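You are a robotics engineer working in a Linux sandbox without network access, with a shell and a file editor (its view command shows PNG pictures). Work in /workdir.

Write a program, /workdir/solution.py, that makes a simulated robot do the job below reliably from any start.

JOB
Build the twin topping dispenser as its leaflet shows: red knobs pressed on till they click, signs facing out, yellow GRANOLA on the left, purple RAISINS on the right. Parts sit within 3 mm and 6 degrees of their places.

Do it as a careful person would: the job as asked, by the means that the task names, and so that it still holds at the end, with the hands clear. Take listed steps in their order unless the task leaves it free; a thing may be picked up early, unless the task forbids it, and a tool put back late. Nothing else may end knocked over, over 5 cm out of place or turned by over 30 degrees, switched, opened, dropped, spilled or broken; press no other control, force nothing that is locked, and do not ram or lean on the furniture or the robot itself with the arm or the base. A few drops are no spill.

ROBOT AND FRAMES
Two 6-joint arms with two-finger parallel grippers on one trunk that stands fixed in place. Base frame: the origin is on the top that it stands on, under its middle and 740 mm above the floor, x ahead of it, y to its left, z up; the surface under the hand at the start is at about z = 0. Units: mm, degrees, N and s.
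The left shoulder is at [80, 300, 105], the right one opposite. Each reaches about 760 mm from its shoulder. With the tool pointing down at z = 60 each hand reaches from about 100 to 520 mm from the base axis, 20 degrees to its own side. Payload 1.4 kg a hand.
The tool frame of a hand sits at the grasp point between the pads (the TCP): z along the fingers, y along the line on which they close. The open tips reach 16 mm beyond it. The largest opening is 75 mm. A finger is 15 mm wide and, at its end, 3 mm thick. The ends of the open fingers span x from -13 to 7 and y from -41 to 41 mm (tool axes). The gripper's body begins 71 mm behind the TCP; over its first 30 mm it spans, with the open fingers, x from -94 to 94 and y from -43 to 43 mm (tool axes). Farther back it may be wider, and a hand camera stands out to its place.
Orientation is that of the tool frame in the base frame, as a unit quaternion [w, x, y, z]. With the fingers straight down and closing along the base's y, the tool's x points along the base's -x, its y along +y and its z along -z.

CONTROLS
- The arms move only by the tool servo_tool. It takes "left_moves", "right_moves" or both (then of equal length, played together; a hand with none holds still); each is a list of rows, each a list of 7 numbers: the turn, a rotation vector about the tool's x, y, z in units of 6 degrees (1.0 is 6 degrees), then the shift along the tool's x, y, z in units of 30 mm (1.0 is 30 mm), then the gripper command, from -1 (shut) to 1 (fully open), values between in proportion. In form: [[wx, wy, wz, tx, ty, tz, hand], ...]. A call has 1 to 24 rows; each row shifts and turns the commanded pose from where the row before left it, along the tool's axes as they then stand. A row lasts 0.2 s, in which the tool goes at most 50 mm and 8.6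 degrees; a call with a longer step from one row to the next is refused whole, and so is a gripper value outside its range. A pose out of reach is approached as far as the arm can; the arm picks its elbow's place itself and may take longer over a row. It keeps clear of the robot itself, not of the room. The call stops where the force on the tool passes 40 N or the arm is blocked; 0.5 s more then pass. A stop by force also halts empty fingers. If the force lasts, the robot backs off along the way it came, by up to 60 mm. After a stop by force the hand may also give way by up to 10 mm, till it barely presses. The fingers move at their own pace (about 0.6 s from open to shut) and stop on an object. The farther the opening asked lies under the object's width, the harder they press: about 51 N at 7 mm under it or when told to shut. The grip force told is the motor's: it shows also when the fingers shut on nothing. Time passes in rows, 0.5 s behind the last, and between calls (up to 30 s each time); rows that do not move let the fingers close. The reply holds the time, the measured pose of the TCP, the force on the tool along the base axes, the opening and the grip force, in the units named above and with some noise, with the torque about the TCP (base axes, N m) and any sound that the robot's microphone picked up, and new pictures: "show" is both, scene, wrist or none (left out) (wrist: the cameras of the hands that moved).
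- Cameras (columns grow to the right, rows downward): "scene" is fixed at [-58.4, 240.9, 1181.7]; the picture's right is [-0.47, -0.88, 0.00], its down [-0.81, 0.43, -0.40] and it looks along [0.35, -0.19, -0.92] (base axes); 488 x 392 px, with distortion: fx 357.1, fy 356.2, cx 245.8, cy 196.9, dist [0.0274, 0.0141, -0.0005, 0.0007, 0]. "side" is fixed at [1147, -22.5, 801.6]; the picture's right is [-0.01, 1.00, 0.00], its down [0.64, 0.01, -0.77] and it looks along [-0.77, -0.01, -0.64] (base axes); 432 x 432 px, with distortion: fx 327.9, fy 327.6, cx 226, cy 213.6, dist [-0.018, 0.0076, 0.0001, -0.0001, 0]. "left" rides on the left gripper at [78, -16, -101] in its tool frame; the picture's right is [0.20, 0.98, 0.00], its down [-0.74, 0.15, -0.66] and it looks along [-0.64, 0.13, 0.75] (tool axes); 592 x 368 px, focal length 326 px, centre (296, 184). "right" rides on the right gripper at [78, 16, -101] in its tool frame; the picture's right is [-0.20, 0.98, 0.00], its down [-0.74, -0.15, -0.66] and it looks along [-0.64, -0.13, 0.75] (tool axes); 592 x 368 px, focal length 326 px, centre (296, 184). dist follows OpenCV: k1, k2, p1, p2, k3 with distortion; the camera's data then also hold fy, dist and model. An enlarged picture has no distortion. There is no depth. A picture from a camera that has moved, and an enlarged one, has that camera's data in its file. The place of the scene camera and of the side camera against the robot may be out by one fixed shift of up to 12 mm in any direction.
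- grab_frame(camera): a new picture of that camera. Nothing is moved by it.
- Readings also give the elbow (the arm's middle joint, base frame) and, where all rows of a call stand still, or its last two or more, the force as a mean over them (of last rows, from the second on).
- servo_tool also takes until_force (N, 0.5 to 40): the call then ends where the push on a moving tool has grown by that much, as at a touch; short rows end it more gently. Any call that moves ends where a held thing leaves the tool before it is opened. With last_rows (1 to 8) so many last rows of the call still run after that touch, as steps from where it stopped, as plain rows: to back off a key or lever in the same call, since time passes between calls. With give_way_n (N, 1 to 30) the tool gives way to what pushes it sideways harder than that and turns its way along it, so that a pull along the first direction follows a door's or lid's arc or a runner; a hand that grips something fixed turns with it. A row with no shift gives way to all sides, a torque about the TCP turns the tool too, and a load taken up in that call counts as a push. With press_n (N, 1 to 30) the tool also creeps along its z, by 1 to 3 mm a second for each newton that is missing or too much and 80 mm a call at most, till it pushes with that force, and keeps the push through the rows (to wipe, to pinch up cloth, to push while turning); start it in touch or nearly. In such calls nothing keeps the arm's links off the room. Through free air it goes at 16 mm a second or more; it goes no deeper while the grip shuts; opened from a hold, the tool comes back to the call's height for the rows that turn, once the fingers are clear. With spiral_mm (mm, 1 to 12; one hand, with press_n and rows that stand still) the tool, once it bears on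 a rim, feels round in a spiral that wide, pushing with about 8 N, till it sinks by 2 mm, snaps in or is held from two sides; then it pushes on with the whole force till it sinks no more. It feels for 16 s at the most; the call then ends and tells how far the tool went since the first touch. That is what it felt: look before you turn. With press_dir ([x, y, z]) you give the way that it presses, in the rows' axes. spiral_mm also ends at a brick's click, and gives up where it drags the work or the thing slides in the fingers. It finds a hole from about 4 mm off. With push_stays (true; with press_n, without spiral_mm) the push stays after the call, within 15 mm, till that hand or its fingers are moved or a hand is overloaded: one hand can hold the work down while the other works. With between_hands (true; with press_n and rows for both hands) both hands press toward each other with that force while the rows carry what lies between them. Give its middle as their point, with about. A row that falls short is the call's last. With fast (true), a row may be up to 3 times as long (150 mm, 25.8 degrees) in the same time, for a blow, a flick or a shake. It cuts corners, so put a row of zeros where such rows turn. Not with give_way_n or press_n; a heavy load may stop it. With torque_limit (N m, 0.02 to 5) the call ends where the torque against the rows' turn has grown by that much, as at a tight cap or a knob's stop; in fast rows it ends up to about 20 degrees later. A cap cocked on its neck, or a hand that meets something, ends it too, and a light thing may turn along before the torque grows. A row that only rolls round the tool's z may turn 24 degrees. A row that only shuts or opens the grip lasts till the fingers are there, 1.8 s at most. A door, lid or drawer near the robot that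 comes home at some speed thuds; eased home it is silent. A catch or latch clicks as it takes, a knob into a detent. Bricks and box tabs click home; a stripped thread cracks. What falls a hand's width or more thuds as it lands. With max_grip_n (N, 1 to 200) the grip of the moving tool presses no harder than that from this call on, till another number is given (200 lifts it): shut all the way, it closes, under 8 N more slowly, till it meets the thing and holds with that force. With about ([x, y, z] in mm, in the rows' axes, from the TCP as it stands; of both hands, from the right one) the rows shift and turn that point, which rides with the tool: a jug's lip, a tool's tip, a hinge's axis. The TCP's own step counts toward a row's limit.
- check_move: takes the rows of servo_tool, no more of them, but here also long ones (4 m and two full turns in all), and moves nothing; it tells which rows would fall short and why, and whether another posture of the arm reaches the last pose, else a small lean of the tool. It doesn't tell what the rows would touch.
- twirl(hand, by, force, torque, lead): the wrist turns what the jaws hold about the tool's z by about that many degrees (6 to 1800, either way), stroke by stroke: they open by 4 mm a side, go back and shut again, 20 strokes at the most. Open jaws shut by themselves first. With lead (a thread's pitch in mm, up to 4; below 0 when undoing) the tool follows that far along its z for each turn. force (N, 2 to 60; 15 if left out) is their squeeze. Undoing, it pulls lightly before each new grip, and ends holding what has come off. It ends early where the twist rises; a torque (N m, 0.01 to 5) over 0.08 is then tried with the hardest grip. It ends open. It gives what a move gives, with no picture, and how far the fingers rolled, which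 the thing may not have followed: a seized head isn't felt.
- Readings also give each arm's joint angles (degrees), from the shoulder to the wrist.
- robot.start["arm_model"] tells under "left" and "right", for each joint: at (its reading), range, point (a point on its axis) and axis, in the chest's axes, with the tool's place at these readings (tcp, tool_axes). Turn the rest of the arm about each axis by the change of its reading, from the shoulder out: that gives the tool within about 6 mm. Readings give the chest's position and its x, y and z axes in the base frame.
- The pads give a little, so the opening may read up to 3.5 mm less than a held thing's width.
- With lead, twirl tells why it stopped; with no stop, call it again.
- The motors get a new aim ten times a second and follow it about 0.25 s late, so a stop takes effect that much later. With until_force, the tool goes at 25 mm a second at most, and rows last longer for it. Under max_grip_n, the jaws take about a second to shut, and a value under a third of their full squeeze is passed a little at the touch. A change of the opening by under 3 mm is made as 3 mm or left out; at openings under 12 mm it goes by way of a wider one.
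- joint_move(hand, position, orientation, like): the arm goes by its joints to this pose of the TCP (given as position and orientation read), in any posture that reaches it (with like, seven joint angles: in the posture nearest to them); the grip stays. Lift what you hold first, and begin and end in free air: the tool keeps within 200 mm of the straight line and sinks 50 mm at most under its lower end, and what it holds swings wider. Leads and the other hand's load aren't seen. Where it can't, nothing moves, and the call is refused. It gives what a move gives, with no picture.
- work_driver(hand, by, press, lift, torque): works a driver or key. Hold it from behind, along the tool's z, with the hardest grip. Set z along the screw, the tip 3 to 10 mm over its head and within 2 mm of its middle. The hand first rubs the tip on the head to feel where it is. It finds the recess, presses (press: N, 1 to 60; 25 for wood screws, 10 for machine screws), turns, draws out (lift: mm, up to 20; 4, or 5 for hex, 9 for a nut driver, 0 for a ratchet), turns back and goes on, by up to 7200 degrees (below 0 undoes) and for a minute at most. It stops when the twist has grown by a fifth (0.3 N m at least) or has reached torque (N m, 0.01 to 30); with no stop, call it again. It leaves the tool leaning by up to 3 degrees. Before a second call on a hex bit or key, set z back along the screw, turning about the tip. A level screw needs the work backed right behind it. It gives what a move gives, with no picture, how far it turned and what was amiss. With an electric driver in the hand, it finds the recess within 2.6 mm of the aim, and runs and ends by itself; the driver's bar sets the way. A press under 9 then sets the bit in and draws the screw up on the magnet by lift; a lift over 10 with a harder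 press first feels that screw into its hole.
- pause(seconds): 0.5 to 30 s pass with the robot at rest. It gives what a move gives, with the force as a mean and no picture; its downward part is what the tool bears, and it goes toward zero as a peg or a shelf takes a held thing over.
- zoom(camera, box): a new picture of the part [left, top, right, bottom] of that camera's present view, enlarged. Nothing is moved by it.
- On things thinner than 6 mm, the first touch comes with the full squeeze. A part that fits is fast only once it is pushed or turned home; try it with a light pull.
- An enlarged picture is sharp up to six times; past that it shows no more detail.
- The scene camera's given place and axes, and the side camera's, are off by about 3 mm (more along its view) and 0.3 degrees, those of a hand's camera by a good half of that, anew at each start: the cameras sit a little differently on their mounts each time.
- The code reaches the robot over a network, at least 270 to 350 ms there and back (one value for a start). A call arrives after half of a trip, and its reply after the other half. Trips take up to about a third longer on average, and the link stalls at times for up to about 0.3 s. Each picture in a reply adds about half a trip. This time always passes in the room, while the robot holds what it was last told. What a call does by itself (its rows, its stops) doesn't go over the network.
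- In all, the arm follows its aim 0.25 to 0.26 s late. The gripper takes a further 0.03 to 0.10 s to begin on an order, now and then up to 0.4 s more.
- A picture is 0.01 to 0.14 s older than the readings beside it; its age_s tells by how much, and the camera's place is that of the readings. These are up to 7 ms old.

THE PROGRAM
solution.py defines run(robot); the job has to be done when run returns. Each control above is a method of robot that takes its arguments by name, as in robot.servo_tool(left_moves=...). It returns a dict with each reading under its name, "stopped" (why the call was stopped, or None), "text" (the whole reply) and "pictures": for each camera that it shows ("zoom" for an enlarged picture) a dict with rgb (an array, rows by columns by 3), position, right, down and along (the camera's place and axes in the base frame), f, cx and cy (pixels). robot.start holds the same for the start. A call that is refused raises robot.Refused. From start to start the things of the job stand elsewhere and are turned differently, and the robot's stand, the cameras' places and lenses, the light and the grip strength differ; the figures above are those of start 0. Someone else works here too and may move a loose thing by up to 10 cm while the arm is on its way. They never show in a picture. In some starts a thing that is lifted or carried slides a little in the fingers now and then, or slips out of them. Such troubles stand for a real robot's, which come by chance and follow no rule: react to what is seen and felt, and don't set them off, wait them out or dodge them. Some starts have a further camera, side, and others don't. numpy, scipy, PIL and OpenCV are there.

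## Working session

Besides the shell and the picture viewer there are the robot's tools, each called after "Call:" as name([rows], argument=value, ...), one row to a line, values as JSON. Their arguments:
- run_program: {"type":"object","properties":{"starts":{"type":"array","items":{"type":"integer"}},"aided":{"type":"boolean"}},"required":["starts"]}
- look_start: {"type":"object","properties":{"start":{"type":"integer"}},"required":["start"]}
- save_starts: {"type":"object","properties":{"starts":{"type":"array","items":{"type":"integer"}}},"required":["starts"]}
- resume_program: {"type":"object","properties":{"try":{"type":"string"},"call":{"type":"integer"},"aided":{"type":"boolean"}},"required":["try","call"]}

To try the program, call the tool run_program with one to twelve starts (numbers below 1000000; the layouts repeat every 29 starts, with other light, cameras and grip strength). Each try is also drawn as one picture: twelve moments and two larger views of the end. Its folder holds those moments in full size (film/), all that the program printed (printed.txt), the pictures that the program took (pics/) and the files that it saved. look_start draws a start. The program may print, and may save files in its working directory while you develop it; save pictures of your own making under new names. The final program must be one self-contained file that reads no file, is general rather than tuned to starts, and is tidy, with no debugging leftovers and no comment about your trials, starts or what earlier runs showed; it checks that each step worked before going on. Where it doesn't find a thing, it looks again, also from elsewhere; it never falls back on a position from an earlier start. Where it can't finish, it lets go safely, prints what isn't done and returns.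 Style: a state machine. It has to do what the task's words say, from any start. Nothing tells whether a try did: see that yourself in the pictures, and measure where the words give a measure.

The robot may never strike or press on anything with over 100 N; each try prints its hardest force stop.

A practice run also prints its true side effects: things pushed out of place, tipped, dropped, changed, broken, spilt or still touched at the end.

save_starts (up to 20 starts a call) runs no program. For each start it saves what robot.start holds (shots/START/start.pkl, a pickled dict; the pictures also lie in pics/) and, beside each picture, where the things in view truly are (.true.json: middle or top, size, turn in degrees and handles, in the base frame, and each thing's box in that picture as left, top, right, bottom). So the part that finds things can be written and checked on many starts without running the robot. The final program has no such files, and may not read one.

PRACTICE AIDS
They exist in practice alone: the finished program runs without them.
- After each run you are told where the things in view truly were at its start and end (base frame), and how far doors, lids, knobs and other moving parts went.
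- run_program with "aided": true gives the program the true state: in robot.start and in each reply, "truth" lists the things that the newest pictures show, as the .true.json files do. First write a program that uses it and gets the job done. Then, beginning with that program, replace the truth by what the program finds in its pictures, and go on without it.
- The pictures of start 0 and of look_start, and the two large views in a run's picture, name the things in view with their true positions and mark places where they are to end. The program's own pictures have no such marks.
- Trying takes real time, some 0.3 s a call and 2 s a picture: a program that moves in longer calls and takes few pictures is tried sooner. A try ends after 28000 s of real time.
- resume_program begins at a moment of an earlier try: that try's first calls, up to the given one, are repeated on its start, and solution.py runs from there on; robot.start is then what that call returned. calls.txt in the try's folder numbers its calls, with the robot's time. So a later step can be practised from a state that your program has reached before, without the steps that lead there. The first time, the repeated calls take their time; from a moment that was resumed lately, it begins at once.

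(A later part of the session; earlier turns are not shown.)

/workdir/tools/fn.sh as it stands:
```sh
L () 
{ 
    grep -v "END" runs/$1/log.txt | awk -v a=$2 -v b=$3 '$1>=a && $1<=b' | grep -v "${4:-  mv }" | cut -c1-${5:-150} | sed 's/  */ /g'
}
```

Call:
run_program(starts=[100,101,102,103,104,105,106,107], aided=true)

```text
start 100: the program ran to its end; ended at 1726 s after 1111 calls; force stops 0; side effects: none; picture: runs/042_start100/film.png
truly, at the start (base frame, mm): dispenser stand middle [322.0, 51.0, 54.0], turned -88.0 degrees; catch pan middle [153.0, 439.0, 11.0], turned -88.0 degrees; black chute middle [350.0, 290.0, 19.0], turned 20.0 degrees; wheel housing middle [502.0, 277.0, 20.0], turned -152.0 degrees; paddle wheel middle [485.0, 190.0, 21.0], turned -90.0 degrees; clear hopper middle [568.0, 402.0, 53.0], turned -54.0 degrees; granola sign middle [471.0, 111.0, 22.0], turned -87.0 degrees; hopper cover middle [349.0, 416.0, 16.0], turned -98.0 degrees; catch pan middle [128.0, -138.0, 11.0], turned 47.0 degrees; black chute middle [149.0, 189.0, 19.0], turned 165.0 degrees; wheel housing middle [324.0, -169.0, 20.0], turned 52.0 degrees; paddle wheel middle [497.0, 1.0, 21.0], turned -99.0 degrees; clear hopper middle [492.0, -285.0, 53.0], turned 1.0 degrees; raisins sign middle [523.0, 114.0, 22.0], turned -87.0 degrees; hopper cover middle [494.0, -132.0, 16.0], turned -94.0 degrees; red knob middle [248.0, 317.0, 15.0], turned 56.0 degrees
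truly, at the end (base frame, mm): dispenser stand middle [323.0, 51.0, 54.0], turned -88.0 degrees; catch pan middle [299.0, -16.0, 21.0], turned -89.0 degrees; black chute middle [324.0, -14.0, 76.0], turned -68.0 degrees; wheel housing middle [320.0, 118.0, 115.0], turned -88.0 degrees; paddle wheel middle [310.0, 118.0, 127.0], turned -88.0 degrees; clear hopper middle [316.0, 118.0, 180.0], turned -88.0 degrees; granola sign middle [268.0, 117.0, 213.0], turned -87.0 degrees; hopper cover middle [319.0, 117.0, 241.0], turned -178.0 degrees; catch pan middle [293.0, 114.0, 21.0], turned -87.0 degrees; black chute middle [319.0, 115.0, 76.0], turned 137.0 degrees; wheel housing middle [325.0, -15.0, 115.0], turned 92.0 degrees; paddle wheel middle [314.0, -15.0, 127.0], turned -88.0 degrees; clear hopper middle [322.0, -15.0, 180.0], turned -88.0 degrees; raisins sign middle [275.0, -16.0, 213.0], turned -88.0 degrees; hopper cover middle [325.0, -16.0, 241.0], turned -88.0 degrees; red knob middle [268.0, 116.0, 127.0], turned 92.0 degrees
placed 16 cpu 167 calls 1111

start 101: the program ran to its end; ended at 1635 s after 1040 calls; force stops 0; side effects: none; picture: runs/042_start101/film.png
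truly, at the start (base frame, mm): dispenser stand middle [327.0, 225.0, 54.0], turned 93.0 degrees; catch pan middle [346.0, 552.0, 11.0], turned 132.0 degrees; black chute middle [171.0, 151.0, 19.0], turned 25.0 degrees; wheel housing middle [92.0, 443.0, 20.0], turned 143.0 degrees; paddle wheel middle [479.0, 279.0, 21.0], turned -86.0 degrees; clear hopper middle [536.0, 532.0, 53.0], turned 144.0 degrees; granola sign middle [458.0, 191.0, 22.0], turned -111.0 degrees; hopper cover middle [483.0, 389.0, 16.0], turned -97.0 degrees; catch pan middle [317.0, -262.0, 11.0], turned -2.0 degrees; black chute middle [102.0, 55.0, 19.0], turned 4.0 degrees; wheel housing middle [200.0, -94.0, 20.0], turned -5.0 degrees; paddle wheel middle [480.0, 49.0, 21.0], turned -73.0 degrees; clear hopper middle [491.0, -225.0, 53.0], turned 2.0 degrees; raisins sign middle [506.0, 173.0, 22.0], turned -111.0 degrees; hopper cover middle [483.0, -68.0, 16.0], turned -113.0 degrees; red knob middle [194.0, 387.0, 15.0], turned -4.0 degrees
truly, at the end (base frame, mm): dispenser stand middle [327.0, 225.0, 54.0], turned 93.0 degrees; catch pan middle [357.0, 160.0, 21.0], turned 93.0 degrees; black chute middle [330.0, 159.0, 76.0], turned 43.0 degrees; wheel housing middle [331.0, 160.0, 115.0], turned 93.0 degrees; paddle wheel middle [342.0, 160.0, 127.0], turned 93.0 degrees; clear hopper middle [327.0, 290.0, 180.0], turned 93.0 degrees; granola sign middle [382.0, 162.0, 213.0], turned 93.0 degrees; hopper cover middle [332.0, 159.0, 241.0], turned -88.0 degrees; catch pan middle [350.0, 292.0, 21.0], turned 93.0 degrees; black chute middle [323.0, 291.0, 76.0], turned 82.0 degrees; wheel housing middle [324.0, 290.0, 115.0], turned 93.0 degrees; paddle wheel middle [334.0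, 292.0, 127.0], turned 93.0 degrees; clear hopper middle [335.0, 160.0, 180.0], turned 93.0 degrees; raisins sign middle [375.0, 291.0, 213.0], turned 93.0 degrees; hopper cover middle [323.0, 289.0, 241.0], turned -87.0 degrees; red knob middle [377.0, 294.0, 127.0], turned -87.0 degrees
placed 16 cpu 224 calls 1040

start 102: the program ran to its end; ended at 1500 s after 961 calls; force stops 0; side effects: none; picture: runs/042_start102/film.png
truly, at the start (base frame, mm): dispenser stand middle [256.0, 62.0, 54.0], turned -148.0 degrees; catch pan middle [276.0, 461.0, 11.0], turned -85.0 degrees; black chute middle [199.0, 274.0, 19.0], turned 132.0 degrees; wheel housing middle [343.0, 250.0, 20.0], turned 15.0 degrees; paddle wheel middle [496.0, 198.0, 21.0], turned -88.0 degrees; clear hopper middle [633.0, 462.0, 53.0], turned -33.0 degrees; granola sign middle [468.0, 97.0, 22.0], turned -96.0 degrees; hopper cover middle [461.0, 339.0, 16.0], turned -78.0 degrees; catch pan middle [316.0, -331.0, 11.0], turned -178.0 degrees; black chute middle [129.0, -186.0, 19.0], turned 131.0 degrees; wheel housing middle [324.0, -118.0, 20.0], turned -180.0 degrees; paddle wheel middle [489.0, -24.0, 21.0], turned -96.0 degrees; clear hopper middle [477.0, -297.0, 53.0], turned 134.0 degrees; raisins sign middle [520.0, 92.0, 22.0], turned -96.0 degrees; hopper cover middle [485.0, -115.0, 16.0], turned -90.0 degrees; red knob middle [204.0, 374.0, 15.0], turned 160.0 degrees
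truly, at the end (base frame, mm): dispenser stand middle [256.0, 62.0, 54.0], turned -148.0 degrees; catch pan middle [187.0, 50.0, 21.0], turned -148.0 degrees; black chute middle [311.0, 97.0, 76.0], turned 43.0 degrees; wheel housing middle [312.0, 98.0, 115.0], turned 33.0 degrees; paddle wheel middle [195.0, 36.0, 127.0], turned -148.0 degrees; clear hopper middle [198.0, 31.0, 180.0], turned -147.0 degrees; granola sign middle [286.0, 141.0, 213.0], turned -148.0 degrees; hopper cover middle [200.0, 27.0, 241.0], turned -148.0 degrees; catch pan middle [298.0, 120.0, 21.0], turned -148.0 degrees; black chute middle [200.0, 28.0, 76.0], turned -151.0 degrees; wheel housing middle [199.0, 28.0, 115.0], turned -148.0 degrees; paddle wheel middle [307.0, 106.0, 127.0], turned -147.0 degrees; clear hopper middle [310.0, 101.0, 180.0], turned -148.0 degrees; raisins sign middle [171.0, 70.0, 213.0], turned -147.0 degrees; hopper cover middle [313.0, 97.0, 241.0], turned -58.0 degrees; red knob middle [284.0, 142.0, 127.0], turned -147.0 degrees
placed 16 cpu 138 calls 961

start 103: the program ran to its end; ended at 1674 s after 1072 calls; force stops 0; side effects: none; picture: runs/042_start103/film.png
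truly, at the start (base frame, mm): dispenser stand middle [209.0, 49.0, 54.0], turned 4.0 degrees; catch pan middle [389.0, 369.0, 11.0], turned -143.0 degrees; black chute middle [153.0, 296.0, 19.0], turned -178.0 degrees; wheel housing middle [445.0, 119.0, 20.0], turned -83.0 degrees; paddle wheel middle [490.0, -16.0, 21.0], turned -95.0 degrees; clear hopper middle [630.0, 354.0, 53.0], turned -51.0 degrees; granola sign middle [329.0, -102.0, 22.0], turned -110.0 degrees; hopper cover middle [459.0, 216.0, 16.0], turned -91.0 degrees; catch pan middle [306.0, -481.0, 11.0], turned -5.0 degrees; black chute middle [146.0, -146.0, 19.0], turned 166.0 degrees; wheel housing middle [207.0, -353.0, 20.0], turned 139.0 degrees; paddle wheel middle [482.0, -107.0, 21.0], turned -101.0 degrees; clear hopper middle [505.0, -491.0, 53.0], turned 28.0 degrees; raisins sign middle [378.0, -120.0, 22.0], turned -110.0 degrees; hopper cover middle [423.0, -271.0, 16.0], turned -99.0 degrees; red knob middle [209.0, 212.0, 15.0], turned 104.0 degrees
truly, at the end (base frame, mm): dispenser stand middle [210.0, 49.0, 54.0], turned 4.0 degrees; catch pan middle [279.0, 27.0, 21.0], turned 4.0 degrees; black chute middle [275.0, 54.0, 76.0], turned -68.0 degrees; wheel housing middle [143.0, 44.0, 115.0], turned -176.0 degrees; paddle wheel middle [277.0, 45.0, 127.0], turned 4.0 degrees; clear hopper middle [276.0, 51.0, 180.0], turned 4.0 degrees; granola sign middle [147.0, -7.0, 213.0], turned 4.0 degrees; hopper cover middle [275.0, 55.0, 241.0], turned -86.0 degrees; catch pan middle [147.0, 17.0, 21.0], turned 4.0 degrees; black chute middle [145.0, 45.0, 76.0], turned 156.0 degrees; wheel housing middle [276.0, 54.0, 115.0], turned -176.0 degrees; paddle wheel middle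 [144.0, 34.0, 127.0], turned 4.0 degrees; clear hopper middle [143.0, 40.0, 180.0], turned 4.0 degrees; raisins sign middle [280.0, 4.0, 213.0], turned 4.0 degrees; hopper cover middle [143.0, 44.0, 241.0], turned 4.0 degrees; red knob middle [280.0, 3.0, 127.0], turned 4.0 degrees
placed 16 cpu 169 calls 1072

start 104: the program ran to its end; ended at 1696 s after 1019 calls; force stops 0; side effects: none; picture: runs/042_start104/film.png
truly, at the start (base frame, mm): dispenser stand middle [287.0, -4.0, 54.0], turned 87.0 degrees; catch pan middle [451.0, 339.0, 11.0], turned -177.0 degrees; black chute middle [202.0, 282.0, 19.0], turned -153.0 degrees; wheel housing middle [376.0, 197.0, 20.0], turned 132.0 degrees; paddle wheel middle [467.0, 104.0, 21.0], turned -89.0 degrees; clear hopper middle [598.0, 355.0, 53.0], turned -52.0 degrees; granola sign middle [468.0, -1.0, 22.0], turned -106.0 degrees; hopper cover middle [485.0, 195.0, 16.0], turned -90.0 degrees; catch pan middle [282.0, -380.0, 11.0], turned -75.0 degrees; black chute middle [119.0, 0.0, 19.0], turned -169.0 degrees; wheel housing middle [280.0, -255.0, 20.0], turned 19.0 degrees; paddle wheel middle [488.0, -98.0, 21.0], turned -94.0 degrees; clear hopper middle [525.0, -361.0, 53.0], turned -97.0 degrees; raisins sign middle [518.0, -16.0, 22.0], turned -106.0 degrees; hopper cover middle [443.0, -215.0, 16.0], turned 96.0 degrees; red knob middle [183.0, 175.0, 15.0], turned 92.0 degrees
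truly, at the end (base frame, mm): dispenser stand middle [286.0, -4.0, 54.0], turned 87.0 degrees; catch pan middle [317.0, 61.0, 21.0], turned 86.0 degrees; black chute middle [288.0, 62.0, 76.0], turned 174.0 degrees; wheel housing middle [290.0, 63.0, 115.0], turned 87.0 degrees; paddle wheel middle [294.0, -71.0, 127.0], turned 87.0 degrees; clear hopper middle [287.0, -70.0, 180.0], turned 87.0 degrees; granola sign middle [334.0, -72.0, 213.0], turned 88.0 degrees; hopper cover middle [289.0, 63.0, 241.0], turned -93.0 degrees; catch pan middle [310.0, -70.0, 21.0], turned 87.0 degrees; black chute middle [282.0, -69.0, 76.0], turned 172.0 degrees; wheel housing middle [284.0, -70.0, 115.0], turned -93.0 degrees; paddle wheel middle [300.0, 63.0, 127.0], turned 87.0 degrees; clear hopper middle [293.0, 62.0, 180.0], turned 87.0 degrees; raisins sign middle [340.0, 59.0, 213.0], turned 87.0 degrees; hopper cover middle [283.0, -70.0, 241.0], turned 87.0 degrees; red knob middle [337.0, -74.0, 127.0], turned -94.0 degrees
placed 16 cpu 220 calls 1019

start 105: the program ran to its end; ended at 1914 s after 1415 calls; force stops 0; side effects: none; picture: runs/042_start105/film.png
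truly, at the start (base frame, mm): dispenser stand middle [295.0, -110.0, 54.0], turned -88.0 degrees; catch pan middle [367.0, 220.0, 11.0], turned -89.0 degrees; black chute middle [309.0, 92.0, 19.0], turned -173.0 degrees; wheel housing middle [350.0, 308.0, 20.0], turned -87.0 degrees; paddle wheel middle [456.0, -12.0, 21.0], turned -82.0 degrees; clear hopper middle [525.0, 237.0, 53.0], turned -75.0 degrees; granola sign middle [467.0, -108.0, 22.0], turned -98.0 degrees; hopper cover middle [442.0, 99.0, 16.0], turned -96.0 degrees; catch pan middle [377.0, -483.0, 11.0], turned -5.0 degrees; black chute middle [246.0, -433.0, 19.0], turned 118.0 degrees; wheel housing middle [153.0, -357.0, 20.0], turned 173.0 degrees; paddle wheel middle [469.0, -225.0, 21.0], turned -94.0 degrees; clear hopper middle [560.0, -464.0, 53.0], turned -3.0 degrees; raisins sign middle [518.0, -115.0, 22.0], turned -98.0 degrees; hopper cover middle [453.0, -316.0, 16.0], turned -88.0 degrees; red knob middle [196.0, 135.0, 15.0], turned 15.0 degrees
truly, at the end (base frame, mm): dispenser stand middle [296.0, -110.0, 54.0], turned -88.0 degrees; catch pan middle [267.0, -46.0, 21.0], turned -88.0 degrees; black chute middle [292.0, -44.0, 76.0], turned 143.0 degrees; wheel housing middle [293.0, -45.0, 115.0], turned -88.0 degrees; paddle wheel middle [282.0, -45.0, 127.0], turned -89.0 degrees; clear hopper middle [289.0, -45.0, 180.0], turned -89.0 degrees; granola sign middle [242.0, -44.0, 213.0], turned -89.0 degrees; hopper cover middle [293.0, -45.0, 241.0], turned -179.0 degrees; catch pan middle [271.0, -177.0, 21.0], turned -87.0 degrees; black chute middle [297.0, -176.0, 76.0], turned 164.0 degrees; wheel housing middle [299.0, -176.0, 115.0], turned -88.0 degrees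; paddle wheel middle [289.0, -176.0, 127.0], turned -88.0 degrees; clear hopper middle [295.0, -175.0, 180.0], turned -88.0 degrees; raisins sign middle [248.0, -176.0, 213.0], turned -88.0 degrees; hopper cover middle [298.0, -175.0, 241.0], turned -88.0 degrees; red knob middle [239.0, -47.0, 126.0], turned 92.0 degrees
placed 16 cpu 201 calls 1415

start 106: the program ran to its end; ended at 1683 s after 1067 calls; force stops 0; side effects: none; picture: runs/042_start106/film.png
truly, at the start (base frame, mm): dispenser stand middle [325.0, -310.0, 54.0], turned -90.0 degrees; catch pan middle [328.0, -84.0, 11.0], turned 167.0 degrees; black chute middle [302.0, 85.0, 19.0], turned -20.0 degrees; wheel housing middle [53.0, -107.0, 20.0], turned -168.0 degrees; paddle wheel middle [492.0, -203.0, 21.0], turned -101.0 degrees; clear hopper middle [522.0, 61.0, 53.0], turned -48.0 degrees; granola sign middle [448.0, -327.0, 22.0], turned -86.0 degrees; hopper cover middle [485.0, -105.0, 16.0], turned -90.0 degrees; catch pan middle [135.0, -474.0, 11.0], turned 74.0 degrees; black chute middle [117.0, -592.0, 19.0], turned 78.0 degrees; wheel housing middle [153.0, -269.0, 20.0], turned 97.0 degrees; paddle wheel middle [472.0, -457.0, 21.0], turned -77.0 degrees; clear hopper middle [563.0, -631.0, 53.0], turned 168.0 degrees; raisins sign middle [500.0, -324.0, 22.0], turned -86.0 degrees; hopper cover middle [350.0, -600.0, 16.0], turned 74.0 degrees; red knob middle [130.0, -23.0, 15.0], turned -156.0 degrees
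truly, at the end (base frame, mm): dispenser stand middle [325.0, -310.0, 54.0], turned -90.0 degrees; catch pan middle [298.0, -243.0, 21.0], turned -89.0 degrees; black chute middle [325.0, -376.0, 76.0], turned -75.0 degrees; wheel housing middle [326.0, -244.0, 115.0], turned 89.0 degrees; paddle wheel middle [317.0, -244.0, 127.0], turned -91.0 degrees; clear hopper middle [322.0, -244.0, 180.0], turned -91.0 degrees; granola sign middle [276.0, -245.0, 213.0], turned -91.0 degrees; hopper cover middle [325.0, -245.0, 241.0], turned -91.0 degrees; catch pan middle [298.0, -376.0, 21.0], turned -90.0 degrees; black chute middle [324.0, -243.0, 76.0], turned 151.0 degrees; wheel housing middle [324.0, -377.0, 115.0], turned 90.0 degrees; paddle wheel middle [313.0, -377.0, 127.0], turned -90.0 degrees; clear hopper middle [320.0, -377.0, 180.0], turned -90.0 degrees; raisins sign middle [274.0, -377.0, 213.0], turned -90.0 degrees; hopper cover middle [324.0, -377.0, 241.0], turned 89.0 degrees; red knob middle [271.0, -378.0, 126.0], turned 90.0 degrees
placed 16 cpu 226 calls 1067

start 107: the program ran to its end; ended at 1557 s after 980 calls; force stops 0; side effects: none; picture: runs/042_start107/film.png
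truly, at the start (base frame, mm): dispenser stand middle [332.0, 129.0, 54.0], turned -88.0 degrees; catch pan middle [378.0, 473.0, 11.0], turned 18.0 degrees; black chute middle [155.0, 180.0, 19.0], turned 149.0 degrees; wheel housing middle [322.0, 341.0, 20.0], turned 84.0 degrees; paddle wheel middle [494.0, 190.0, 21.0], turned -108.0 degrees; clear hopper middle [603.0, 451.0, 53.0], turned 67.0 degrees; granola sign middle [461.0, 92.0, 22.0], turned -93.0 degrees; hopper cover middle [482.0, 304.0, 16.0], turned -87.0 degrees; catch pan middle [227.0, -282.0, 11.0], turned 178.0 degrees; black chute middle [331.0, -152.0, 19.0], turned 95.0 degrees; wheel housing middle [173.0, 75.0, 20.0], turned -118.0 degrees; paddle wheel middle [417.0, -43.0, 21.0], turned -92.0 degrees; clear hopper middle [512.0, -351.0, 53.0], turned -152.0 degrees; raisins sign middle [513.0, 89.0, 22.0], turned -93.0 degrees; hopper cover middle [433.0, -140.0, 16.0], turned -84.0 degrees; red knob middle [220.0, 411.0, 15.0], turned -127.0 degrees
truly, at the end (base frame, mm): dispenser stand middle [332.0, 129.0, 54.0], turned -88.0 degrees; catch pan middle [308.0, 62.0, 21.0], turned -88.0 degrees; black chute middle [333.0, 62.0, 76.0], turned 168.0 degrees; wheel housing middle [330.0, 196.0, 115.0], turned 92.0 degrees; paddle wheel middle [319.0, 195.0, 127.0], turned -88.0 degrees; clear hopper middle [331.0, 63.0, 180.0], turned -88.0 degrees; granola sign middle [279.0, 193.0, 213.0], turned -89.0 degrees; hopper cover middle [329.0, 195.0, 241.0], turned -179.0 degrees; catch pan middle [303.0, 195.0, 21.0], turned -88.0 degrees; black chute middle [329.0, 195.0, 76.0], turned 157.0 degrees; wheel housing middle [334.0, 64.0, 115.0], turned -88.0 degrees; paddle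 wheel middle [323.0, 64.0, 127.0], turned -88.0 degrees; clear hopper middle [326.0, 196.0, 180.0], turned -89.0 degrees; raisins sign middle [285.0, 62.0, 213.0], turned -87.0 degrees; hopper cover middle [335.0, 64.0, 241.0], turned -88.0 degrees; red knob middle [276.0, 193.0, 127.0], turned -88.0 degrees
placed 16 cpu 202 calls 980
```

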